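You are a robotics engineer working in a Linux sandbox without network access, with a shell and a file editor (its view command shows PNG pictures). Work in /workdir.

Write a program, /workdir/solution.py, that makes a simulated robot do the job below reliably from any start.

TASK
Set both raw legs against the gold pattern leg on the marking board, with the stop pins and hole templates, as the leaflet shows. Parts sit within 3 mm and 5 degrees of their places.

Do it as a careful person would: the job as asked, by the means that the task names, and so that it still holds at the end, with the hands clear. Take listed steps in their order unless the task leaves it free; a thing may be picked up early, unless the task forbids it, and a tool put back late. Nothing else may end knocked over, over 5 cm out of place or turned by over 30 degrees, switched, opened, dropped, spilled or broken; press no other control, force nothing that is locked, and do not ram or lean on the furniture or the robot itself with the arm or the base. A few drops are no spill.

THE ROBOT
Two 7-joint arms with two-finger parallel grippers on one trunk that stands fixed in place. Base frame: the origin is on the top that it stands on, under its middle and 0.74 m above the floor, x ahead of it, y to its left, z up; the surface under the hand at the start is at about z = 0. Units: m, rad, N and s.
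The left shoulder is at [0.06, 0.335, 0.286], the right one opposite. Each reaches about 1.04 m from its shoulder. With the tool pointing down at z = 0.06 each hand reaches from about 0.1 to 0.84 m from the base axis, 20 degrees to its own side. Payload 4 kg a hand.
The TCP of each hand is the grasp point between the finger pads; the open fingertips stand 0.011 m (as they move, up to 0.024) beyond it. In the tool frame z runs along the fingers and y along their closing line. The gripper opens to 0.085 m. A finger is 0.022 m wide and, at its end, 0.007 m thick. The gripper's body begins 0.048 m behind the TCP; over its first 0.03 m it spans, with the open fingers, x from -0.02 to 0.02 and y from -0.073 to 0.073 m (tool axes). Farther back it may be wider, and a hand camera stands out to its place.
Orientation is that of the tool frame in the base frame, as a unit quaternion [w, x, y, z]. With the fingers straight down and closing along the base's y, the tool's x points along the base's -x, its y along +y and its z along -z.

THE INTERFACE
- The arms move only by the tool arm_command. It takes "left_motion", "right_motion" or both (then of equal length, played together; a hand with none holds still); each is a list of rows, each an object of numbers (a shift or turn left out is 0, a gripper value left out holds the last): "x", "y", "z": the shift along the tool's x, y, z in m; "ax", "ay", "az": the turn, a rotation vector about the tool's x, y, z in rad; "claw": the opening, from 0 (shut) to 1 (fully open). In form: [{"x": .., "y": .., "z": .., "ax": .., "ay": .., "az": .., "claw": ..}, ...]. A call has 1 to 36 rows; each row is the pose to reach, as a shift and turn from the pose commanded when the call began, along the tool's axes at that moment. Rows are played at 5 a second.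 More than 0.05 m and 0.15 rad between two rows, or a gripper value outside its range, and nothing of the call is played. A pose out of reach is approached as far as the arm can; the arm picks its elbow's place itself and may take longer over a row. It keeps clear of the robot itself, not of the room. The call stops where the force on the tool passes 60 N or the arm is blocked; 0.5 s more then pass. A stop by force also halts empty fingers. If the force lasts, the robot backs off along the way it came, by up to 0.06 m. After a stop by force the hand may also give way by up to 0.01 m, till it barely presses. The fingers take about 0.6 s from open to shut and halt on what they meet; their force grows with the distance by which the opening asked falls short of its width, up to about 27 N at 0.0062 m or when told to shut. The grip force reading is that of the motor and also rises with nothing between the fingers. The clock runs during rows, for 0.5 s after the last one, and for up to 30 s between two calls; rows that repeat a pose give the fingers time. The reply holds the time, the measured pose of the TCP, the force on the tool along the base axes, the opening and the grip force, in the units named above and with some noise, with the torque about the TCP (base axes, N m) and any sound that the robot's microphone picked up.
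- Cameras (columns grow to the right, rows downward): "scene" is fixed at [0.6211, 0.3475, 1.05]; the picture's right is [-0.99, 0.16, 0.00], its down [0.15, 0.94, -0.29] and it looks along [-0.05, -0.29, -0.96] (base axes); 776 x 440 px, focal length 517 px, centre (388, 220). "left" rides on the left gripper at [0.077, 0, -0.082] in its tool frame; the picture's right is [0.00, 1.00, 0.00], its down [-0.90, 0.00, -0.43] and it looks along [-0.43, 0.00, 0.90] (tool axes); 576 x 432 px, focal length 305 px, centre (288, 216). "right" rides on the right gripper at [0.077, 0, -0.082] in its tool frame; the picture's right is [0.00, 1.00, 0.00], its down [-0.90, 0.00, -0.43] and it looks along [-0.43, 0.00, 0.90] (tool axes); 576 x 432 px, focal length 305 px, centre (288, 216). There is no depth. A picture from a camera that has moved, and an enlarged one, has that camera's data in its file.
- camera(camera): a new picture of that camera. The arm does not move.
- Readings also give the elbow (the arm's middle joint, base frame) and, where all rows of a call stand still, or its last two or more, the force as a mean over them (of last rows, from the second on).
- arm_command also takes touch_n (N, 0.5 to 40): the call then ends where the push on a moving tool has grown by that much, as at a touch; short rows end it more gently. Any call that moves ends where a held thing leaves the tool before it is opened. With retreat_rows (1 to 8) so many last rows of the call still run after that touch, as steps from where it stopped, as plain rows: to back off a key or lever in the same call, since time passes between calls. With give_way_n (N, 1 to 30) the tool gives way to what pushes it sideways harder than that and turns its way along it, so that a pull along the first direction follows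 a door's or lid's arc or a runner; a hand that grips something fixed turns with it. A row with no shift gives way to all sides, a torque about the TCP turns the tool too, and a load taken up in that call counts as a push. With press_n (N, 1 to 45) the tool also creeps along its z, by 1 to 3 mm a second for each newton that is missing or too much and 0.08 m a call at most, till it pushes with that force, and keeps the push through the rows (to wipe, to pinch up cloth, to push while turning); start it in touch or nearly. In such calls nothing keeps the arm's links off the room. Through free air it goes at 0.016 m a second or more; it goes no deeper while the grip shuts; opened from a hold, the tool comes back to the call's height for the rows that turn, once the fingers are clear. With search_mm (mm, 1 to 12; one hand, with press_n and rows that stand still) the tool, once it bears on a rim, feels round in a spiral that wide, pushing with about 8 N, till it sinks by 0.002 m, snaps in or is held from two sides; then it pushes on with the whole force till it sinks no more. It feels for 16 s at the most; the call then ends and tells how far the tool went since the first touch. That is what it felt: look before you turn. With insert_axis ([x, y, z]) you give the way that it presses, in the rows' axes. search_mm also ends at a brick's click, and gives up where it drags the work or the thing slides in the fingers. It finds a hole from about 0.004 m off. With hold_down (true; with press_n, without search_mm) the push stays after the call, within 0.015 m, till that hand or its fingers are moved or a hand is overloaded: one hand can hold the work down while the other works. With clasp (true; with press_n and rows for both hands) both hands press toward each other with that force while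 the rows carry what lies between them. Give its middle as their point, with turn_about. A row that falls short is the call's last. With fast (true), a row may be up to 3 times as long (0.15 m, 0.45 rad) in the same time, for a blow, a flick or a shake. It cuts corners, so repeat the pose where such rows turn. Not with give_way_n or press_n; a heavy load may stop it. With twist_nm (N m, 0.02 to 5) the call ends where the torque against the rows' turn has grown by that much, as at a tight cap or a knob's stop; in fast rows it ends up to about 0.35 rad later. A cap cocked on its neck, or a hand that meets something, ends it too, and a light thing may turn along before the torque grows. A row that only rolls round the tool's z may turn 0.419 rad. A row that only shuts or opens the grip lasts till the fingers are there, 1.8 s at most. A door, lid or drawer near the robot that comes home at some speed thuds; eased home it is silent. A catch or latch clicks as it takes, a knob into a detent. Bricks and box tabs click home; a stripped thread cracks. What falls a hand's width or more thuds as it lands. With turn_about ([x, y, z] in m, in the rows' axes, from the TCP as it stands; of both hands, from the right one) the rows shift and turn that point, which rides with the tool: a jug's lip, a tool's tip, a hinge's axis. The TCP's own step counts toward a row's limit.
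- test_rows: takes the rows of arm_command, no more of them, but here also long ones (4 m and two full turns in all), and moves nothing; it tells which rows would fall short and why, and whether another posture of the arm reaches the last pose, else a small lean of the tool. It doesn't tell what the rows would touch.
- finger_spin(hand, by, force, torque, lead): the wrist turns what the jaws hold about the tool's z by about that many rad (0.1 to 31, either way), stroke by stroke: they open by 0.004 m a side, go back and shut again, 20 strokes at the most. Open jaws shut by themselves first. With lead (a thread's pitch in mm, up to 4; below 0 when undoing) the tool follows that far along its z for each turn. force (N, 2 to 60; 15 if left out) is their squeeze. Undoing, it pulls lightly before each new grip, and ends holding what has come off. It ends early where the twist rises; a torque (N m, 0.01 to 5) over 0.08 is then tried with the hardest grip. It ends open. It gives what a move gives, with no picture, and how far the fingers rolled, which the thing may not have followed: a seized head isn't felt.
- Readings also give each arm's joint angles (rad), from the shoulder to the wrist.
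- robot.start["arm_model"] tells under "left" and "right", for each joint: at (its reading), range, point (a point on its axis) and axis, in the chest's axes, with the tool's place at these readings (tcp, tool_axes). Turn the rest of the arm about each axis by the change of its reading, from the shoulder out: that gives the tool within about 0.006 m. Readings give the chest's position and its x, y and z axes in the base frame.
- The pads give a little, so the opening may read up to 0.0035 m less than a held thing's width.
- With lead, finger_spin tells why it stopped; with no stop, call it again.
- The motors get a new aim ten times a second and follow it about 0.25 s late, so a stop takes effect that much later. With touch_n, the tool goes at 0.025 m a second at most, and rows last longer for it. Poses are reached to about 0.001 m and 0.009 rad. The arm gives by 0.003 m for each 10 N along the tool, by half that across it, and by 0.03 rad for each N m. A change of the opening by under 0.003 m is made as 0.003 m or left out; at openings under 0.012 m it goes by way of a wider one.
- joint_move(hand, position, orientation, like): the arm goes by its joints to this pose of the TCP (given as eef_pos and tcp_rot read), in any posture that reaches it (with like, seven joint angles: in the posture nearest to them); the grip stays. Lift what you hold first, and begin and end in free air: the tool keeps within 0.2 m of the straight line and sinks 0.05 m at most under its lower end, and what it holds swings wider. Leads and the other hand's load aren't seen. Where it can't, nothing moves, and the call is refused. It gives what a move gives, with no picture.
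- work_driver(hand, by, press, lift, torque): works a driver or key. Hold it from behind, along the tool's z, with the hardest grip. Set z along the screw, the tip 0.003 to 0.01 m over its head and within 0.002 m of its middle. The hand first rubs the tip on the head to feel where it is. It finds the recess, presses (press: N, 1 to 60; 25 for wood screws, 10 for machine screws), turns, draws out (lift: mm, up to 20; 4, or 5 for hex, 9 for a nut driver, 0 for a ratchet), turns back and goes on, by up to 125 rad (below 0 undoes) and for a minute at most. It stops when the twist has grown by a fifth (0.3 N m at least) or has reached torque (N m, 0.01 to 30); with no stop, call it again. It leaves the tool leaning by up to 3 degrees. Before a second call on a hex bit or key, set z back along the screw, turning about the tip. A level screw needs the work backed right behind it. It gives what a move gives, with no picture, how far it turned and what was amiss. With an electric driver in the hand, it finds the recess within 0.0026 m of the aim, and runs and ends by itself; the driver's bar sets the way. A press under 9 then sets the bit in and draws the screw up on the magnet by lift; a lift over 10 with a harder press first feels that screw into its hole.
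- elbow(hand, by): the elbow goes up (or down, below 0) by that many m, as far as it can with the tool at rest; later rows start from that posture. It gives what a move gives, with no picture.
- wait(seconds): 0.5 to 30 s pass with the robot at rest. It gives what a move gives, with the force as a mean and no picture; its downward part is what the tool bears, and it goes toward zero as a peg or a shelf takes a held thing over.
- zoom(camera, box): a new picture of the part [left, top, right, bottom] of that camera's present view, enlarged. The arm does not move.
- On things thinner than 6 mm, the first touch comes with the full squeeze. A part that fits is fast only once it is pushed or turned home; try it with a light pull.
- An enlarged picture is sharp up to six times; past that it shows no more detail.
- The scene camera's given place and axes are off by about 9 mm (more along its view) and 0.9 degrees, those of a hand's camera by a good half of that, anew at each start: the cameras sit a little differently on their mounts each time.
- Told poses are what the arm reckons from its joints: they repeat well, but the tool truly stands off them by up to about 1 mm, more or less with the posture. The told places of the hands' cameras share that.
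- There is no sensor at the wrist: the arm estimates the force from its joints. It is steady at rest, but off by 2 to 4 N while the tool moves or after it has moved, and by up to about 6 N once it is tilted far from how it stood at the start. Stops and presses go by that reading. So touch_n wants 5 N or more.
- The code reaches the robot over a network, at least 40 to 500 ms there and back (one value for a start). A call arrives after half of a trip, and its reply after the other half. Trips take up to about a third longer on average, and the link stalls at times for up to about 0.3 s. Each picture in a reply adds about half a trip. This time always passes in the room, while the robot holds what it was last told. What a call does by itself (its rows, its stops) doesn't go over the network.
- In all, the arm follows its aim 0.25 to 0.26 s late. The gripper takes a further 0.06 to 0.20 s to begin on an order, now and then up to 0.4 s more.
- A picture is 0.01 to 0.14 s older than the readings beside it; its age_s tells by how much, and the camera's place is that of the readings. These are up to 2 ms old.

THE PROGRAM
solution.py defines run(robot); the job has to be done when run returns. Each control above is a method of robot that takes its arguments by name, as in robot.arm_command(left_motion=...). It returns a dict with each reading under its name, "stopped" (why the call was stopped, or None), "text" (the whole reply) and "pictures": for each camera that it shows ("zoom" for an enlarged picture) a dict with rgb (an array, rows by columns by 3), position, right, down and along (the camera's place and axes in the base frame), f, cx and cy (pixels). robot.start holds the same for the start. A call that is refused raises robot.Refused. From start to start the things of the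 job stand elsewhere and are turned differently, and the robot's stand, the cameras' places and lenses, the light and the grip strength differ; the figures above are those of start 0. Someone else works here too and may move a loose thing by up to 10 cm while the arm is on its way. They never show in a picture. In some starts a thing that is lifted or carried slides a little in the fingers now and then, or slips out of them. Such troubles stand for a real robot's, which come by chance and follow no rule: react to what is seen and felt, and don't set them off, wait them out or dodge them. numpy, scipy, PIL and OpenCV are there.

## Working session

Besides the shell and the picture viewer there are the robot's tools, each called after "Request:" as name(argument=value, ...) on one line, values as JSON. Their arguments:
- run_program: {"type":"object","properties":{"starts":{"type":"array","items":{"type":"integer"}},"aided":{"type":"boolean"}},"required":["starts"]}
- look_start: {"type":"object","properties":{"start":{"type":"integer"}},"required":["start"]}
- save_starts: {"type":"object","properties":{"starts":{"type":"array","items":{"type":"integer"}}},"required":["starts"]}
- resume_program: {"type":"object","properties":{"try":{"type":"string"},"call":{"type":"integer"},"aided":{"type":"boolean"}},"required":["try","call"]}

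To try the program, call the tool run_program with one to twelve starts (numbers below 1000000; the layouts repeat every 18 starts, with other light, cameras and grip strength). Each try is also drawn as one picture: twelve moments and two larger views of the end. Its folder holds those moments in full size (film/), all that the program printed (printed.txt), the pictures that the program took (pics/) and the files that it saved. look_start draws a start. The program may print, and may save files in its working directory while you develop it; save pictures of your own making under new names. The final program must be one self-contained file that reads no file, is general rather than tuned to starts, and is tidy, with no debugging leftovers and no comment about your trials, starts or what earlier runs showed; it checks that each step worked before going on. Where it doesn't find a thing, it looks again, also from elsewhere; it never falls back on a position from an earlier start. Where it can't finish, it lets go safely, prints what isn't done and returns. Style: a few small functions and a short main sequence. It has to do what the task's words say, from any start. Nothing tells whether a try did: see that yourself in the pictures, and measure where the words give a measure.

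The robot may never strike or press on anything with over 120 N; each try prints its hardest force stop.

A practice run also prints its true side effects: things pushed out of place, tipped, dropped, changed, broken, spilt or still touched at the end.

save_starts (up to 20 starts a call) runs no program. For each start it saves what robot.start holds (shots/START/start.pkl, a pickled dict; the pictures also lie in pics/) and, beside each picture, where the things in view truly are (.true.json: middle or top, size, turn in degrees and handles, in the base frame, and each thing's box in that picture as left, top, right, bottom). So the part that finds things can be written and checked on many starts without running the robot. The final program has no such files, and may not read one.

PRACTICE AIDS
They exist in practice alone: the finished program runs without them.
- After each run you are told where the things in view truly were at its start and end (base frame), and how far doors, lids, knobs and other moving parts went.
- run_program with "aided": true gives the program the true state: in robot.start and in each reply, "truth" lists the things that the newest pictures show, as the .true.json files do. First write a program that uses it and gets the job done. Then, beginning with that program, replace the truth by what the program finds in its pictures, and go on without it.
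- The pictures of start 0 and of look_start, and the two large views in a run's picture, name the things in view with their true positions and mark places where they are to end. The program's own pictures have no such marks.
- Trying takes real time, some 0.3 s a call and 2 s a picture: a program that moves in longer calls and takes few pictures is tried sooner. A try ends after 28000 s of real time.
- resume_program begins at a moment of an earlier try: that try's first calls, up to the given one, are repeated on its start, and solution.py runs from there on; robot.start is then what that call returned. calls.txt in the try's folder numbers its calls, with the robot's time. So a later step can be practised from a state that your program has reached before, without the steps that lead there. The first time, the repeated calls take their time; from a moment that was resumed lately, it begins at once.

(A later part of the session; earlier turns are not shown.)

View /workdir/v/a.png

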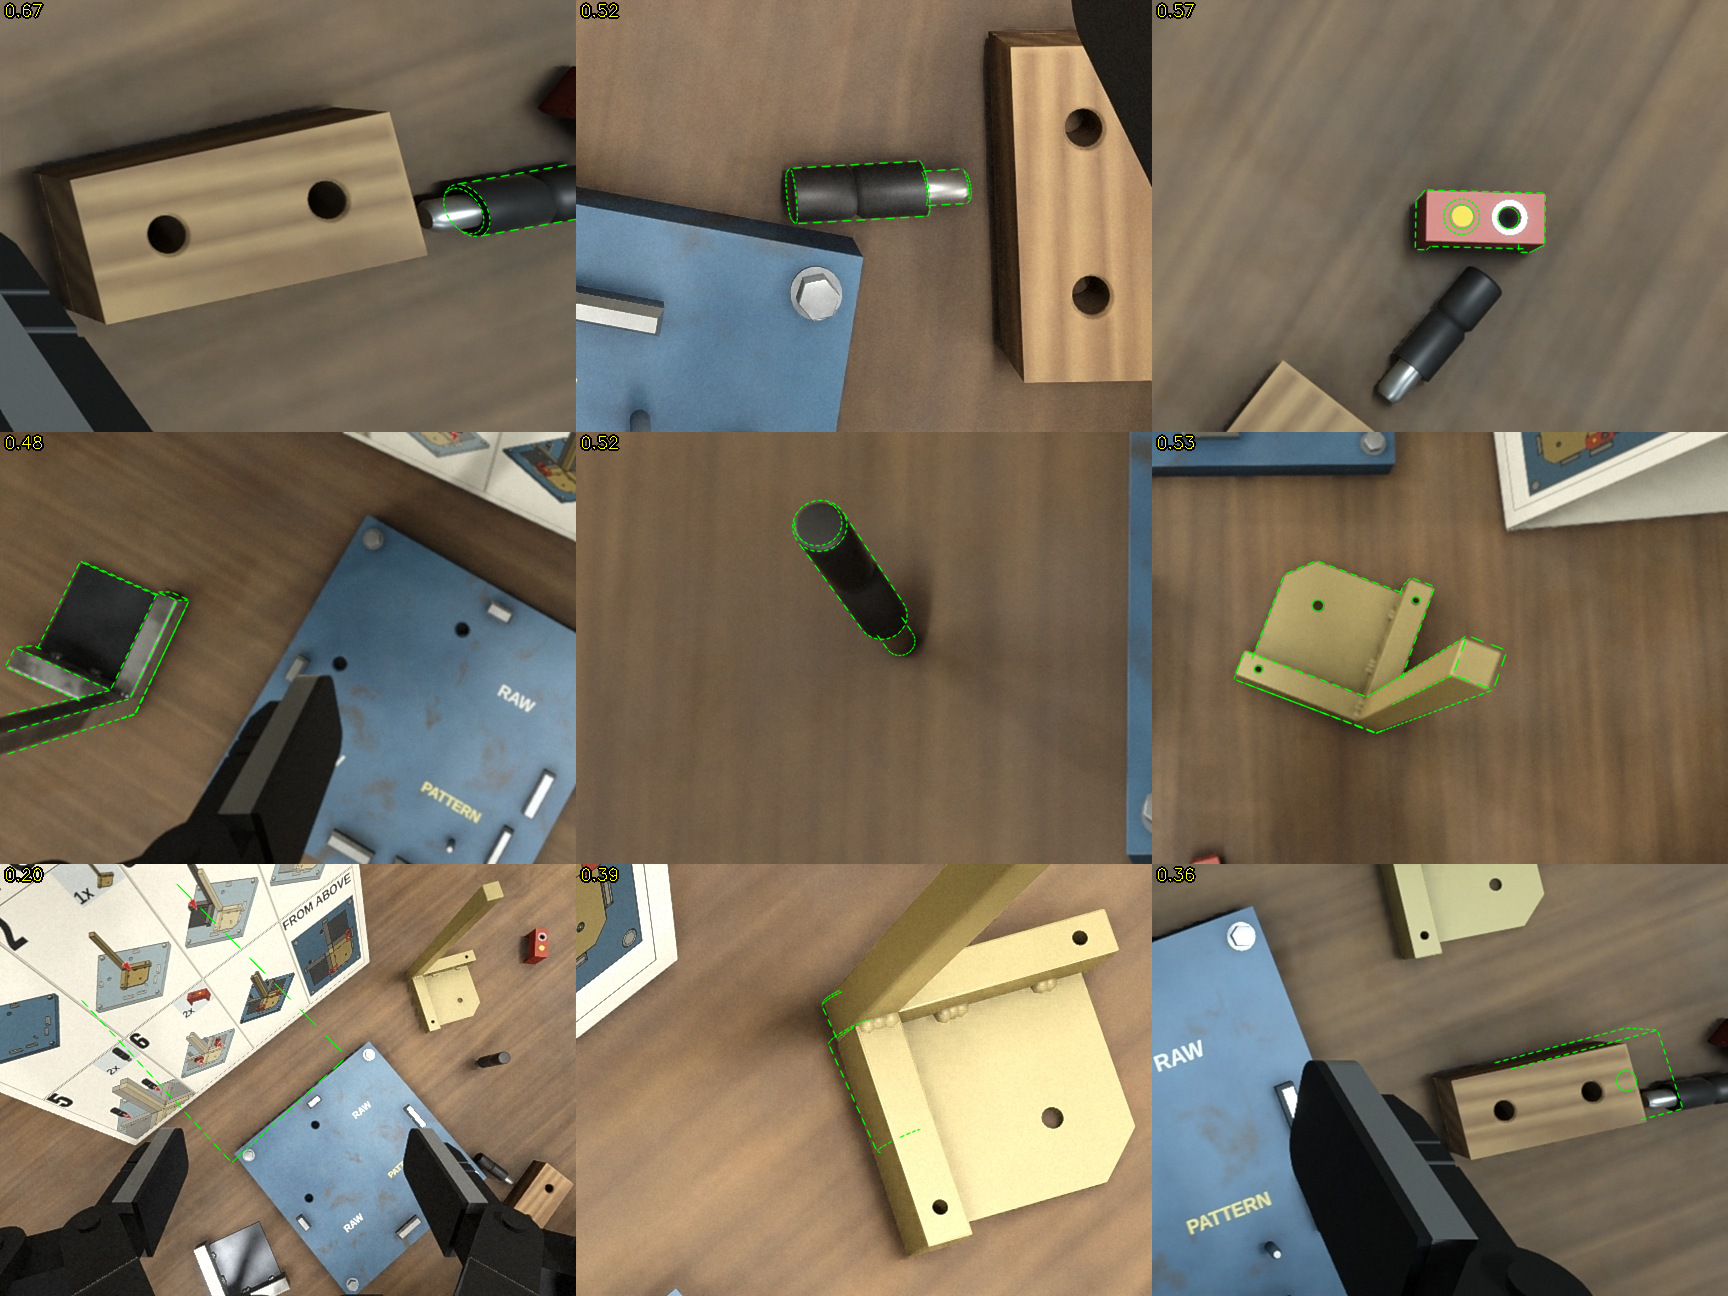

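```bash
cd /workdir && cat src/10_geometry.py src/20_things.py
```

```text
"""Set the pattern leg, two raw legs, two stop pins and two hole templates on the marking board.

Every thing is known by its shape and is found by fitting that shape to edges in the pictures.
Poses are 4 x 4 matrices in the base frame. Shapes are given in mm, all else in m and rad.
"""
from contextlib import suppress
from dataclasses import dataclass, replace
from functools import cache
from itertools import product

import cv2
import numpy as np
from numpy.linalg import inv, norm
from scipy.ndimage import gaussian_filter1d
from scipy.spatial import ConvexHull
from scipy.spatial.transform import Rotation

MM = 0.001


class Trouble(Exception):
    """A step did not work as planned."""


# ---------------------------------------------------------------- geometry

def pose(position=(0, 0, 0), turn=(0, 0, 0)):
    matrix = np.eye(4)
    matrix[:3, :3] = Rotation.from_rotvec(turn).as_matrix()
    matrix[:3, 3] = position
    return matrix


def spin(x=0.0, y=0.0, z=0.0):
    """A turn by degrees about x, then y, then z."""
    return pose(turn=Rotation.from_euler("xyz", [x, y, z], degrees=True).as_rotvec())


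def shifted(poses, shift):
    poses = np.array(poses)
    poses[..., :3, 3] += shift
    return poses


def raised(poses, height):
    return shifted(poses, (0, 0, height))


def apply(poses, points):
    return np.asarray(points) @ poses[..., :3, :3].swapaxes(-1, -2) + poses[..., None, :3, 3]


def turn_of(matrix):
    return Rotation.from_matrix(matrix[..., :3, :3]).as_rotvec()


def difference(a, b):
    """Distance and angle between two poses."""
    return norm(a[:3, 3] - b[:3, 3]), norm(turn_of(inv(a) @ b))


def between(a, b, step, turn_step):
    """Evenly spaced poses on the straight way from a to b, without a."""
    distance, angle = difference(a, b)
    count = int(max(1, np.ceil(distance / step), np.ceil(angle / turn_step)))
    share = np.arange(1, count + 1)[:, None] / count
    poses = shifted(np.tile(a, (count, 1, 1)), share * (b[:3, 3] - a[:3, 3]))
    poses[:, :3, :3] = a[:3, :3] @ Rotation.from_rotvec(share * turn_of(inv(a) @ b)).as_matrix()
    return poses


def unit(vectors):
    return vectors / np.maximum(norm(vectors, axis=-1, keepdims=True), 1e-12)


def box(x, y, z):
    return np.array(list(product(x, y, z)), float)


def circle(x, y, z, radius, corners=24):
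    angle = np.arange(corners) * 2 * np.pi / corners
    return np.c_[x + radius * np.cos(angle), y + radius * np.sin(angle), np.full(corners, z)]


def lathe(x, y, *profile):
    return np.vstack([circle(x, y, z, radius) for z, radius in profile])


class Shape:
    """Convex pieces and flat round marks, with their edges cut into short bits."""

    def __init__(self, pieces, marks=(), bit=8):
        self.pieces = [piece * MM for piece in pieces]
        self.corners = np.vstack(self.pieces)
        self.middle = (self.corners.min(0) + self.corners.max(0)) / 2
        self.radius = norm(self.corners - self.middle, axis=1).max()
        hulls = [ConvexHull(piece) for piece in self.pieces]
        self.planes = [np.unique(hull.equations.round(7), axis=0) for hull in hulls]
        edges = [edge for hull in hulls for edge in self.edges_of(hull)]
        for ring in (circle(*mark) * MM for mark in marks):
            edges += [(a, b, (0, 0, 1), (0, 0, 1), a) for a, b in zip(ring, np.roll(ring, 1, 0))]
        bits = []
        for a, b, left, right, core in edges:
            count = int(np.ceil(norm(b - a) / (bit * MM)))
            bits += [(a + (b - a) * (i + 0.5) / count, (b - a) / count / 2, left, right, core)
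                     for i in range(count)]
        bits = np.array(bits)
        at, left, right = bits[:, 0], bits[:, 2] * 0.3 * MM, bits[:, 3] * 0.3 * MM
        flush = (self.distance(at + left - right) < 0) | (self.distance(at - left + right) < 0)
        flush &= self.distance(at + left + right) > 0
        self.at, self.half, self.left, self.right, core = bits[~flush].swapaxes(0, 1)
        bend = (self.left * self.right).sum(1)
        self.sharp = (bend < 0.8) | (bend > 0.99999)
        self.inner = 0.6 * self.at + 0.4 * core
        points = np.vstack([self.corners, self.at, self.inner])
        self.skin = points[np.unique((points / (1.5 * bit * MM)).round(), axis=0, return_index=True)[1]]

    @staticmethod
    def edges_of(hull):
        for i, (triangle, neighbours) in enumerate(zip(hull.simplices, hull.neighbors)):
            for k, j in enumerate(neighbours):
                left, right = hull.equations[[i, j], :3]
                if i < j and left @ right < 0.9999:
                    yield *hull.points[np.delete(triangle, k)], left, right, hull.points.mean(0)

    def distance(self, points):
        """How far the points are outside the shape; never overstated."""
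        return np.min([(points @ p[:, :3].T + p[:, 3]).max(-1) for p in self.planes], axis=0)

    def hides(self, points, eye):
        hidden = np.zeros(len(points), bool)
        for planes in self.planes:
            height = points @ planes[:, :3].T + planes[:, 3] + MM
            slope = (eye - points) @ planes[:, :3].T + 1e-12
            enter = np.where(slope < 0, -height / slope, 0).max(1)
            leave = np.where(slope > 0, -height / slope, 1).min(1)
            hidden |= enter.clip(0, 1) < leave.clip(0, 1)
        return hidden

    def outline(self, eye):
        """The edge bits that show from the eye, which is given in the shape's frame."""
        sight = unit(eye - self.at)
        facing = np.sort([(self.left * sight).sum(1), (self.right * sight).sum(1)], axis=0)
        shown = np.flatnonzero((facing[0] < 0) & (facing[1] > 0) | self.sharp & (facing[0] > 0.2))
        return shown[~self.hides(self.at[shown], eye)]


# ---------------------------------------------------------------- the things of the job

@dataclass(eq=False)
class Kind:
    name: str
    shape: Shape
    colour: str = ""
    rests: tuple = (np.eye(4),)     # the ways in which it can lie on the table
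    turns: int = 1                  # how often it looks the same in a turn about its own z
    grips: tuple = ()
    sink: float = 0.0               # how deep it goes into its seat
    lean: float = 90.0              # how far the tool may lean when it is seated, in degrees


@dataclass(eq=False)
class Thing:
    kind: Kind
    pose: np.ndarray

    @property
    def middle(self):
        return apply(self.pose, self.kind.shape.middle)[0]


@dataclass(eq=False)
class Grip:
    pose: np.ndarray                # of the tool, in the thing's frame
    width: float
    cost: float


def fingertip(gap):
    """How far the fingertips stand beyond the TCP."""
    return np.interp(gap, [0.016, 0.042, 0.060, 0.085], [0.0242, 0.022, 0.0189, 0.0108])


def grips(height, width, yaws, tilts, depth, sides=(0,), cost=0.0, at=(0, 0)):
    """Grips on a point of a thing, which lies on the pads by depth from the tips and by side from their middle."""
    return [Grip(pose(np.r_[at, height] * MM) @ spin(180, tilt, yaw)
                 @ pose((side * MM, 0, depth * MM - fingertip(width * MM))), width * MM, cost + abs(side) / 20)
            for yaw, tilt, side in product(yaws, tilts, sides)]


def lying(shape, *turns):
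    return [raised(turn, -apply(turn, shape.corners)[:, 2].min()) for turn in turns]


def leg(name, colour, cut, holes):
    plate = [(x, y, z) for x, y in [(-48, -48), (42, -48), (42, 42 - cut), (42 - cut, 42), (-48, 42)] for z in (0, 3)]
    shape = Shape([box((-48, -32), (-48, -32), (0, 178)), box((-48, 48), (-48, -32), (0, 16)),
                   box((-48, -32), (-48, 48), (0, 16)), np.array(plate, float)], holes)
    post = dict(width=16, yaws=range(0, 360, 90), at=(-40, -40))
    on_post = (grips(160, tilts=(0, -15, 15), depth=14, sides=(0, -6, 6), **post)
               + grips(145, tilts=(-30, 30, -45, 45, -60, 60, -75, 75), depth=19, **post)
               + grips(70, tilts=(-45, 45), depth=4.5, sides=(-6.5, 6.5), cost=3, **post))
    return Kind(name, shape, colour, lying(shape, spin(), spin(x=90), spin(y=-90)), 1, on_post, 9 * MM, 20)


def pin():
    shape = Shape([lathe(0, 0, (14, 8), (55, 8), (56, 7)), lathe(0, 0, (0, 4), (1, 5), (14, 5))], bit=5)
    yaws = range(0, 360, 30)
    on_head = (grips(47, 16, yaws, (0, -15, 15, -30, 30, -45, 45), depth=10)
               + grips(44, 16, yaws, (-45, 45, -60, 60), depth=4.5, sides=(-6.5, 6.5), cost=1)
               + grips(42, 16, yaws, (-90, 90), depth=6, cost=1))
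    return Kind("stop pin", shape, "dark", lying(shape, spin(), spin(y=90)), 12, on_head, 14 * MM)


def template():
    feet = [box((-9, 9), (16.7 * side, 20.7 * side), (0, 10)) for side in (-1, 1)]
    shape = Shape([box((-9, 9), (-20.7, 20.7), (10, 22)), *feet],
                  [(0, 8, 22, 3.7), (0, -8, 22, 6.2), (0, -8, 22, 4.2)], bit=4)
    upright = (0, -15, 15, -30, 30, -45, 45)
    on_body = (grips(16, 41.4, (0, 180), upright, depth=7) + grips(16, 18, (90, 270), upright, depth=7, cost=0.5)
               + grips(11, 41.4, (0, 180), (-45, 45, -90, 90, -135, 135, 180), depth=5, sides=(-6, 0, 6), cost=2)
               + grips(16, 18, (90, 270), (-45, 45, -90, 90, -135, 135), depth=7, cost=2))
    rests = lying(shape, spin(), spin(y=90), spin(y=-90), spin(x=180), spin(x=90), spin(x=-90))
    return Kind("hole template", shape, "red", rests, 1, on_body, 10 * MM)


def board():
    tops = [((-93.3, -88.8), (-58.4, -30.4)), ((-100.9, -94.8), (-12.5, 19.5)), ((102.1, 108.2), (-14.5, 1.5))]
    stops = [np.vstack([box(x, y, [24.1]), box(np.add(x, (-2, 2)), np.add(y, (-2, 2)), (16, 22.1))])
             for top in tops for x, y in (top, top[::-1])]
    dowel = lathe(-59.4, -59.4, (16, 3.25), (23, 3.25), (26, 1.5))
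    holes = [(12.05, 80.2, 15.2, 5.5), (80.2, 12.05, 15.2, 5.5)]
    washers = [(x, y, 17.4, 8) for x, y in product((-106.1, 106.1), repeat=2)]
    slab = box((-119.1, 119.1), (-119.1, 119.1), (0, 16))
    return Kind("marking board", Shape([slab, dowel, *stops], holes + washers), "blue")


def leaflet():
    sheet = np.array([(x, y, z) for x, z in [(-96.5, 0), (96.5, 0), (53.5, 265)] for y in (-210, 210)], float)
    return Kind("leaflet", Shape([sheet], bit=20), "pale")


GOLD = leg("gold pattern leg", "gold", 16, [(15, 15, 3, 3.75), (36, -40, 16, 2.5), (-40, 36, 16, 2.5)])
RAW = leg("raw leg", "grey", 0, [])
PIN, TEMPLATE, BOARD, LEAFLET = pin(), template(), board(), leaflet()
BLOCK = Kind("pin block", Shape([box((-50, 50), (-22, 22), (0, 22))], [(-25, 0, 22, 5.5), (25, 0, 22, 5.5)], 5),
             "wood", turns=2)
WALL = Kind("wall", Shape([box((0, 500), (-1500, 1500), (0, 1500))], bit=1000))
STAND = Kind("robot's stand", Shape([
    lathe(0, 0, (0, 50), (85, 50)), box((-105, 72), (-27, 27), (85, 112)),
    np.vstack([circle(0, 0, 110, 22), circle(-215, 0, 1000, 22)]),
    *[lathe(60, y, (0, 52), (335, 52)) for y in (-330, 330)]], bit=1000))


@dataclass
class Step:
    name: str
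    kind: Kind
    place: np.ndarray               # in the board's frame, whose x points to the leaflet
    away: tuple                     # the side of the place that is free of other parts


def place(x, y, z, yaw=0):
    return pose(np.array([x, y, z]) * MM) @ spin(z=yaw)


STEPS = [Step("gold pattern leg", GOLD, place(-44.4, -44.4, 16, 180), (0, 0, 0)),
         Step("left raw leg", RAW, place(-44.4, 51.6, 16, 90), (-0.5, 1, 0)),
         Step("far raw leg", RAW, place(51.6, -44.4, 16, -90), (1, -0.5, 0)),
         Step("left stop pin", PIN, place(12.05, 80.2, 2), (0.6, 0, 0)),
         Step("far stop pin", PIN, place(80.2, 12.05, 2), (0, 0.6, 0)),
         Step("near hole template", TEMPLATE, place(-80.4, 3.6, 22, 180), (0, 0, 0)),
         Step("right hole template", TEMPLATE, place(3.6, -80.4, 22, 90), (0, 0, 0))]
```

```bash
cd /workdir && cat src/30_planning.py src/40_vision.py
```

```text
# ---------------------------------------------------------------- reach and free room

UPPER_ARM, FOREARM, WRIST_TO_TCP = 0.4208, 0.3145, 0.3095
CAMERA = pose((0.077, 0, -0.082)) @ spin(y=-25.5) @ spin(z=90)
BACK_OFF = pose((0, 0, -0.06))
FINGER_ROOM, LIFT = 14 * MM, 32 * MM
RANDOM = np.random.default_rng(0)


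def posture(shoulder, tools):
    """Joint angles with the elbow up, the elbow and wrist points, and how far the nearest joint limit is."""
    wrist = tools[:, :3, 3] - WRIST_TO_TCP * tools[:, :3, 2]
    x, y, z = (wrist - shoulder).T
    out, span, heading = np.hypot(x, y), np.sqrt(x * x + y * y + z * z), np.arctan2(y, x)
    bend = np.arccos(np.clip((span**2 - UPPER_ARM**2 - FOREARM**2) / (2 * UPPER_ARM * FOREARM), -1, 1))
    lean = np.arctan2(out, z) - np.arctan2(FOREARM * np.sin(bend), UPPER_ARM + FOREARM * np.cos(bend))
    elbow = shoulder + UPPER_ARM * np.c_[np.sin(lean) * x / out, np.sin(lean) * y / out, np.cos(lean)]
    side, ahead = np.c_[-y, x, 0 * z] / out[:, None], unit(wrist - elbow)
    hand = np.stack([np.cross(side, ahead), side, ahead], axis=1) @ tools[:, :3, :3]
    twist, nod = np.arctan2(hand[:, 1, 2], hand[:, 0, 2]), np.arccos(hand[:, 2, 2].clip(-1, 1))
    roll = np.arctan2(-hand[:, 2, 1], hand[:, 2, 0])
    slack = np.min([2.48 - bend, bend - 0.3, 1.95 - nod, nod - 0.2, 1.8 - abs(twist), 2.75 - abs(roll),
                    2.4 - abs(heading), 5 * (out - 0.15)], axis=0)
    return np.c_[heading, lean, 0 * lean, bend, twist, nod, roll], elbow, wrist, slack


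def filled(x, y, z, radius):
    """Balls (x, y, z, radius) that fill a box given in mm."""
    axes = [np.linspace(a + radius, b - radius, int(np.ceil((b - a - 2 * radius) / (1.6 * radius))) + 1)
            for a, b in (x, y, z)]
    return box(*axes) @ np.eye(3, 4) * MM + (0, 0, 0, radius * MM)


@cache
def hand_balls(gap):
    """The hand in its tool frame, as balls; all but the fingers with room to spare."""
    y, tip = gap / 2 / MM, fingertip(gap) / MM
    finger = np.vstack([filled((-11, 11), (y, y + 7), (tip - 38, tip), 3.5),
                        filled((-11, 11), (y, y + 14), (tip - 44, tip - 6), 7),
                        filled((-14, 14), (y + 2, y + 34), (tip - 66, tip - 36), 14),
                        filled((-20, 20), (25, 77), (-100, -38), 20)])
    body = [filled((-28, 28), (-45, 45), (-110, -46), 28), filled((-46, 46), (-46, 46), (-265, -85), 46),
            filled((-54, 54), (-54, 54), (-364, -230), 54), filled((30, 92), (-54, 54), (-188, -130), 29),
            filled((55, 105), (-25, 25), (-135, -73), 25)]
    return np.vstack([finger, finger * (1, -1, 1, 1), *body])


@cache
def hand_in_view(gap):
    """What the hand hides from its own camera."""
    y, tip = gap / 2 / MM - 1.5, fingertip(gap) / MM
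    finger = np.vstack([box((-14, 14), (y, y + 17), [tip + 3]), box((-18, 18), (y, y + 44), [tip - 36]),
                        box((-24, 24), (max(y - 25, 5), 85), [-65])])
    return Kind("hand", Shape([finger, finger * (1, -1, 1), box((-28, 28), (-50, 50), (-70, -46))], bit=1000))


def clearance(balls, things):
    """For each set of balls, the least distance to the table and the things, up to 3 cm."""
    points, radii = balls[..., :3], balls[..., 3]
    room = np.minimum(points[..., 2] - radii, 0.03)
    for thing in things:
        corners = apply(thing.pose, thing.kind.shape.corners)
        low, high = corners.min(0), corners.max(0)
        near = (abs(points - (low + high) / 2) - (high - low) / 2).max(-1) < radii + 0.03
        distance = thing.kind.shape.distance(apply(inv(thing.pose), points[near])) - radii[near]
        room[near] = np.minimum(room[near], distance)
    return room.min(-1)


def robot_balls(shoulder, tools, gap, load=None):
    """Hand, load and arm at each of the tool poses. The load's pose is in the tool frame."""
    balls = hand_balls(round(gap, 3))
    if load:
        balls = np.vstack([balls, apply(load.pose, load.kind.shape.skin) @ np.eye(3, 4)])
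    _, elbow, wrist, _ = posture(shoulder, tools)
    share = np.linspace(0, 1, 6)[:, None, None]
    links = np.vstack([elbow + share * (wrist - elbow), elbow + 0.6 * share * (shoulder - elbow)]).swapaxes(0, 1)
    radii = np.r_[balls[:, 3], np.full(12, 0.06)]
    points = np.concatenate([apply(tools, balls[:, :3]), links], axis=1)
    return np.dstack([points, np.broadcast_to(radii, points.shape[:2])])


def effort(shoulder, tools, gap, things, load=None):
    """How awkward each tool pose is: infinite if it is out of reach or touches something."""
    slack = posture(shoulder, tools)[3]
    room = np.zeros(len(tools))
    if (slack > 0).any():
        room[slack > 0] = clearance(robot_balls(shoulder, tools[slack > 0], gap, load), things)
    return np.where(room > 1 * MM, 0.006 / (room + 1e-9) + (0.5 - slack).clip(0), np.inf)


def bent_way(shoulder, start, goal, freedom):
    """Poses that swing about the shoulder from start to goal, by two random corners."""
    x, y, z = (np.array([start[:3, 3], goal[:3, 3]]) - shoulder).T
    ends = np.c_[np.arctan2(y, x), np.hypot(x, y), z]
    detour = RANDOM.normal(0, (0.3, 0.12, 0.15), (2, 3)) * freedom * (RANDOM.random((2, 3)) < (0.5, 0.5, 1))
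    corners = np.vstack([ends[0], ends + np.c_[detour[:, :2], abs(detour[:, 2])], ends[1]])
    if RANDOM.random() < freedom / 2:
        corners[1:3, 2] = corners[:, 2].max()
    turning = (norm(np.diff(corners, axis=0), axis=1) + 0.01) * (RANDOM.random(3) < (0.3, 1, 0.3))
    corners = np.c_[corners, np.r_[0, turning.cumsum() / turning.sum()]]
    turn = turn_of(pose(turn=(0, 0, ends[0, 0] - ends[1, 0])) @ goal @ inv(start))

    def poses(stages, rounds):
        heading, out, up, share = (np.interp(stages, range(4), values) for values in corners.T)
        swing = Rotation.from_rotvec(np.outer(heading - heading[0] + 2 * np.pi * rounds * share, (0, 0, 1)))
        way = np.tile(start, (len(stages), 1, 1))
        way[:, :3, :3] = (swing * Rotation.from_rotvec(np.outer(share, turn))).as_matrix() @ start[:3, :3]
        way[:, :3, 3] = shoulder + np.c_[out * np.cos(heading), out * np.sin(heading), up]
        return way

    stages = np.linspace(0, 3, 46)
    roll = posture(shoulder, poses(stages, 0))[0][:, 6]
    rounds = round((np.unwrap(roll)[-1] - roll[-1]) / (2 * np.pi))
    way = poses(stages, rounds)
    steps = inv(way[:-1]) @ way[1:]
    ticks = np.r_[0, np.maximum(norm(steps[:, :3, 3], axis=1) / 0.012, norm(turn_of(steps), axis=1) / 0.06).cumsum()]
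    return poses(np.interp(np.linspace(0, ticks[-1], int(ticks[-1]) + 2), ticks, stages), rounds)


def find_way(shoulder, start, goal, gap, things, load=None):
    """The easiest of many random ways, or None. A load is carried as low as is safe."""
    best, least = None, np.inf
    cramped = np.isinf(effort(shoulder, start[None], gap, things, load)[0])
    for freedom in np.linspace(0, 1.2, 240):
        if best is not None and freedom > 0.4:
            break
        way = bent_way(shoulder, start, goal, freedom)
        length = (0.3 + 8 * bool(load) * (way[:, 2, 3] - min(start[2, 3], goal[2, 3]))).sum()
        if length + 0.4 * len(way) > least or np.isinf(effort(shoulder, way[6::6], gap, things, load)).any():
            continue
        costs = effort(shoulder, way, gap, things, load)
        if cramped:
            costs[:4] = costs[:4].clip(0, 8)
        cost = length + (costs + 5 * costs**2).sum()
        if cost < least:
            best, least = way, cost
    return best


@dataclass
class Move:
    """One way to take a thing and set it down at a goal."""
    arm: "Arm"
    grip: Grip
    goal: np.ndarray
    cost: float


def grip_costs(shoulder, kind, at, grips, things):
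    """How awkward it is to come to, or to leave, each grip on a thing of that kind at that pose."""
    tools, widths = at @ np.array([grip.pose for grip in grips]), np.array([grip.width for grip in grips])
    costs = np.where(abs(tools[:, 2, 1]) < 0.3, 3 * (1 + tools[:, 2, 2]), np.inf)
    with_it = things + [Thing(kind, at)]
    for width in set(widths):
        for step, lift, gap, around in [(np.eye(4), 0, width, things), (np.eye(4), LIFT, width, things),
                                        (np.eye(4), 0, width + FINGER_ROOM, with_it),
                                        (BACK_OFF, 0, width + FINGER_ROOM, with_it)]:
            left = (widths == width) & np.isfinite(costs)
            if left.any():
                costs[left] += effort(shoulder, raised(tools[left] @ step, lift), gap, around) / 2
    return costs


def moves(arms, thing, goal, things, lean=90):
    """All moves of the thing to the goal, the easiest first."""
    kind, found = thing.kind, []
    for arm in arms:
        taking = grip_costs(arm.shoulder, kind, thing.pose, kind.grips, things)
        usable = [(grip, grip.cost + cost) for grip, cost in zip(kind.grips, taking) if np.isfinite(cost)]
        for turned in (goal @ spin(z=360 * k / kind.turns) for k in range(kind.turns) if usable):
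            setting = grip_costs(arm.shoulder, kind, turned, [grip for grip, _ in usable], things)
            found += [Move(arm, grip, turned, cost + more + 0.2 * difference(thing.pose, turned)[1])
                      for (grip, cost), more in zip(usable, setting)
                      if np.isfinite(more) and -(turned @ grip.pose)[2, 2] > np.cos(np.radians(lean))]
    return sorted(found, key=lambda move: move.cost)


def detours(arms, thing, goal, things, board):
    """Moves to free spots on the table from where the thing can be taken anew for the goal."""
    kind, found = thing.kind, []
    for _ in range(2000):
        rest = kind.rests[RANDOM.integers(len(kind.rests)) if thing.pose[2, 2] < 0.5 else 0]
        spot = board.pose @ pose(RANDOM.uniform((-0.26, -0.4, 0), (0.16, 0.4, 0))) @ spin(z=RANDOM.uniform(0, 360)) @ rest
        if clearance(apply(spot, kind.shape.skin) @ np.eye(3, 4) + (0, 0, 0.03, 0.0), things) < 0.025:
            continue
        first = moves(arms, thing, spot, things)
        second = first and moves(arms, Thing(kind, spot), goal, things, kind.lean)
        if second:
            found.append(replace(first[0], cost=first[0].cost + second[0].cost + 3 * difference(thing.pose, spot)[0]))
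        if len(found) >= 12:
            break
    return sorted(found, key=lambda move: move.cost)


# ---------------------------------------------------------------- seeing

def tones(rgb):
    """Brightness, redness and yellowness, as logarithms so that shadows keep their colour."""
    red, green, blue = cv2.split(np.log(cv2.GaussianBlur(rgb.astype(np.float32), (0, 0), 0.8) + 10))
    return cv2.merge([(red + green + blue) / 3, red - green, green - blue])


def wood_tone(rgb):
    pixels = tones(rgb)[::3, ::3].reshape(-1, 3)
    return np.median(pixels[(pixels[:, 1] > 0.08) & (pixels[:, 2] > 0.1)], axis=0)


def sample(image, pixels):
    flat = pixels.reshape(len(pixels), -1, 2).astype(np.float32)
    return cv2.remap(image, flat, None, cv2.INTER_LINEAR).reshape(pixels.shape[:-1] + image.shape[2:])


class View:
    """A picture from a hand camera, with what is known to be in the way of things in it."""

    def __init__(self, picture, mount, wood, hand):
        axes = np.transpose([picture["right"], picture["down"], picture["along"]])
        self.told = pose(picture["position"], turn_of(axes))
        self.pose = self.told @ mount
        self.focal, self.centre = picture["f"], np.array([picture["cx"], picture["cy"]]) - 0.5
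        self.size = np.array(picture["rgb"].shape[1::-1])
        self.image = tones(picture["rgb"]) - np.float32(wood)
        self.image[..., 0] -= np.median(self.image[..., 0])
        self.hand = hand

    @property
    def eye(self):
        return self.pose[:3, 3]

    def pixels(self, points):
        seen = (points - self.eye) @ self.pose[:3, :3]
        return seen[..., :2] / np.maximum(seen[..., 2:], 0.01) * self.focal + self.centre

    def scale(self, point):
        """Pixels to a metre at that point."""
        return self.focal / norm(point - self.eye)

    def shows(self, points, things):
        pixels = self.pixels(points)
        shown = ((pixels > 3) & (pixels < self.size - 4)).all(1)
        for thing in [self.hand] + things:
            back = inv(thing.pose)
            shown[shown] = ~thing.kind.shape.hides(apply(back, points[shown]), apply(back, self.eye)[0])
        return shown

    def outline(self, thing, things):
        """The edge bits of the thing that this picture should show."""
        bits = thing.kind.shape.outline(apply(inv(thing.pose), self.eye)[0])
        return bits[self.shows(apply(thing.pose, thing.kind.shape.at[bits]), things)]

    def colour(self, name):
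        """How well each pixel has that colour, from 0 to 1."""
        light, red, yellow = cv2.split(self.image)
        grey = np.minimum((-red - yellow - 0.17) / 0.1, np.minimum(-yellow - 0.04, red + 0.36) / 0.05)
        fits = {"blue": lambda: np.minimum(-red - 0.28, -yellow - 0.25) / 0.08,
                "gold": lambda: np.minimum(yellow - red - 0.1, -red - 0.01) / 0.05,
                "red": lambda: (red - 0.12) / 0.12,
                "grey": lambda: grey,
                "dark": lambda: np.minimum((-light - 0.35) / 0.4, np.minimum(0.08 - red, red + 0.36) / 0.08),
                "pale": lambda: np.minimum((light - 0.1) / 0.2, np.minimum(-red - 0.06, red + 0.36) / 0.05),
                "wood": lambda: np.minimum((light - 0.06) / 0.15, (0.09 - abs(red)) / 0.04)}
        return fits[name]().clip(0, 1)


EDGE_WEIGHTS = np.float32([1, 2, 2])
RESTING = (0.01, 0.01, 1e-5, 1e-5, 1e-5, 0.2)
UNSURE = (0.01, 0.01, 0.008, 0.01, 0.01, 0.2)
BOLTED = (0.002, 0.002, 0.001, 0.003, 0.003, 0.004)
HELD = (0.004, 0.0007, 0.004, 0.015, 0.08, 0.03)


def edge_profiles(view, ends, reach):
    """For bits between two pixel ends: their middles, normals, and the edge strength along each normal."""
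    middle, along = ends.mean(0), ends[1] - ends[0]
    normal = unit(along[:, ::-1] * (-1, 1))
    offsets = np.arange(-reach - 1, reach + 2)
    line = middle[:, None] + np.linspace(-0.45, 0.45, 5)[:, None] * along[:, None]
    values = sample(view.image, line[:, :, None] + offsets[:, None] * normal[:, None, None]).mean(1)
    return middle, normal, norm((values[:, 2:] - values[:, :-2]) * EDGE_WEIGHTS, axis=2)


def match_edges(view, thing, bits, within):
    """The likeliest edge for each bit within about that distance: its pixel, normal and weight."""
    shape, sigma = thing.kind.shape, max(within * view.scale(thing.middle), 1.2)
    ends = view.pixels(apply(thing.pose, shape.at[bits] + shape.half[bits] * [[[-1]], [[1]]]))
    reach = int(2.5 * sigma) + 1
    middle, normal, strength = edge_profiles(view, ends, reach)
    before, here, after = strength[:, :-2], strength[:, 1:-1], strength[:, 2:]
    offsets = np.arange(1 - reach, reach) + 0.5 * (after - before) / np.maximum(2 * here - before - after, 1e-6)
    merit = ((here >= before) & (here > after)) * here**2 / (here**2 + 0.12**2) * np.exp(-0.5 * (offsets / sigma)**2)
    best = np.arange(len(bits)), (merit * here**0.3).argmax(1)
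    length = np.minimum(norm(ends[1] - ends[0], axis=1) / view.scale(thing.middle) / (4 * MM), 1)
    return middle + normal * offsets[best][:, None].clip(-reach, reach), normal, merit[best], length


def fit(scene, spread, things, first):
    """Fit the numbers x, each about 0 +- spread, so that the (view, thing) pairs of scene(x) match the pictures."""
    x, spread = np.zeros(len(spread)), np.asarray(spread)
    for turn, within in enumerate(np.geomspace(first, 0.3 * MM, 8)):
        pairs = scene(x)
        if turn % 3 == 0:
            bits = [view.outline(thing, things) for view, thing in pairs]
        edges = [match_edges(*pair, shown, within) if len(shown) else None for pair, shown in zip(pairs, bits)]
        if not any(edges):
            break

        def misses(x):
            return np.concatenate([
                ((view.pixels(apply(thing.pose, thing.kind.shape.at[shown])) - edge[0]) * edge[1]).sum(1)
                / max(0.5 * within * view.scale(thing.middle), 0.7)
                for (view, thing), shown, edge in zip(scene(x), bits, edges) if edge])

        miss, trust = misses(x), np.concatenate([edge[2] * edge[3] for edge in edges if edge])
        slopes = np.transpose([misses(x + step) - miss for step in np.diag(spread) / 100]) * 100
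        step = np.zeros(len(x))
        for _ in range(5):
            weighted = slopes.T * trust / (1 + (miss + slopes @ step)**2) / 4
            step = -np.linalg.solve(weighted @ slopes + np.eye(len(x)), weighted @ miss + x / spread)
        x = x + step * spread
    return x


def refine(views, thing, things, spread, first=2 * MM, frame=None):
    """The thing, shifted and turned to suit the pictures; the spread is along and about the frame's axes."""
    frame = pose(thing.middle) if frame is None else frame

    def nudged(x):
        return Thing(thing.kind, frame @ pose(x[:3], x[3:]) @ inv(frame) @ thing.pose)

    return nudged(fit(lambda x: [(view, nudged(x)) for view in views], spread, things, first))


def quality(view, thing, things):
    """How well the thing's edges and colour show where it is thought to be, from 0 to 1."""
    shape, bits = thing.kind.shape, view.outline(thing, things)
    if len(bits) < 0.45 * len(shape.outline(apply(inv(thing.pose), view.eye)[0])):
        return 0.0
    _, _, merit, length = match_edges(view, thing, bits, 0.5 * MM)
    colour = sample(view.colour(thing.kind.colour), view.pixels(apply(thing.pose, shape.inner[bits]))).mean()
    return np.average(merit, weights=length) * min(1.0, colour / 0.4)


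def edge_maps(view, step):
    """Edge strength for eight directions, spread out by the step in pixels."""
    image = cv2.GaussianBlur(view.image * EDGE_WEIGHTS, (0, 0), max(step / 4, 0.3))
    dx, dy = (cv2.Sobel(image, -1, k, 1 - k) * max(step / 4, 1) / 4 for k in (1, 0))
    strength = (dx * dx + dy * dy).sum(2)
    angle = np.arctan2(2 * (dx * dy).sum(2), (dx * dx - dy * dy).sum(2))
    strength = strength / (strength + 0.15**2)
    wide = np.ones((int(step) | 1,) * 2)
    maps = np.array([cv2.GaussianBlur(cv2.dilate(strength * np.exp(4 * np.cos(angle - k * np.pi / 4) - 4), wide),
                                      (0, 0), step / 3) for k in range(8)])
    return maps - 0.5 * np.array([cv2.blur(one, (int(8 * step),) * 2) for one in maps])


def search(view, kind, rests, spot, reach, things):
    """Poses near the spot, in any of those rests and yaws, that suit the picture best."""
    shape = kind.shape
    step = max(shape.radius / 25, reach / 12)
    grid = box(*[np.arange(-reach, reach + MM / 10, step)] * 2, [0])
    edges, colour = edge_maps(view, max(step * view.scale(spot), 1)), view.colour(kind.colour)
    found = []
    for rest in rests:
        yaws = 360 / (kind.turns if rest[2, 2] > 0.9 else 1)
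        for yaw in np.arange(0, yaws, np.degrees(2 * step / shape.radius)):
            at = spin(z=yaw) @ rest
            at = shifted(at, (spot - apply(at, shape.middle)[0]) * (1, 1, 0))
            bits = view.outline(Thing(kind, at), things)
            if len(bits) < 12:
                continue
            length = norm(shape.half[bits], axis=1).cumsum()
            bits = bits[np.searchsorted(length, np.linspace(0, length[-1], 90))]
            points = apply(at, shape.at[bits])
            along = view.pixels(apply(at, shape.at[bits] + shape.half[bits])) - view.pixels(points)
            way = (np.arctan2(along[:, 1], along[:, 0]) * 8 / np.pi + 4).round().astype(int) % 8
            u, v = view.pixels(points + grid[:, None]).round().clip(0, view.size - 1).astype(int).transpose(2, 0, 1)
            inner = sample(colour, view.pixels(apply(at, shape.inner[bits[::2]]) + grid[:, None]))
            score = edges[way, v, u].mean(1) + 0.3 * inner.mean(1)
            found.append((score.max(), Thing(kind, shifted(at, grid[score.argmax()]))))
    return [thing for _, thing in sorted(found, key=lambda pair: -pair[0])[:6]], step


def spots(view, kind, centre, reach, things):
    """Places on the table, within reach of the centre, with a patch of the kind's colour and size."""
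    cell = max(kind.shape.radius / 12, 3 * MM)
    axis = np.arange(-reach, reach, cell)
    points = box(axis, axis, [min(kind.shape.middle[2], 0.015)]) + centre * (1, 1, 0)
    colour = sample(view.colour(kind.colour), view.pixels(points).reshape(len(axis), -1, 2)).ravel()
    colour[colour > 0] *= view.shows(points[colour > 0], things)
    size = np.ptp(kind.shape.corners, axis=0)[:2].mean() / cell
    near, far = (cv2.GaussianBlur(colour.reshape(len(axis), -1), (0, 0), size * k) for k in (0.35, 1.0))
    score = near - 0.8 * far
    peaks = np.flatnonzero((score == cv2.dilate(score, np.ones((int(size) | 1,) * 2))) & (score > 0.1))
    return points[peaks[np.argsort(-score.ravel()[peaks])]]
```

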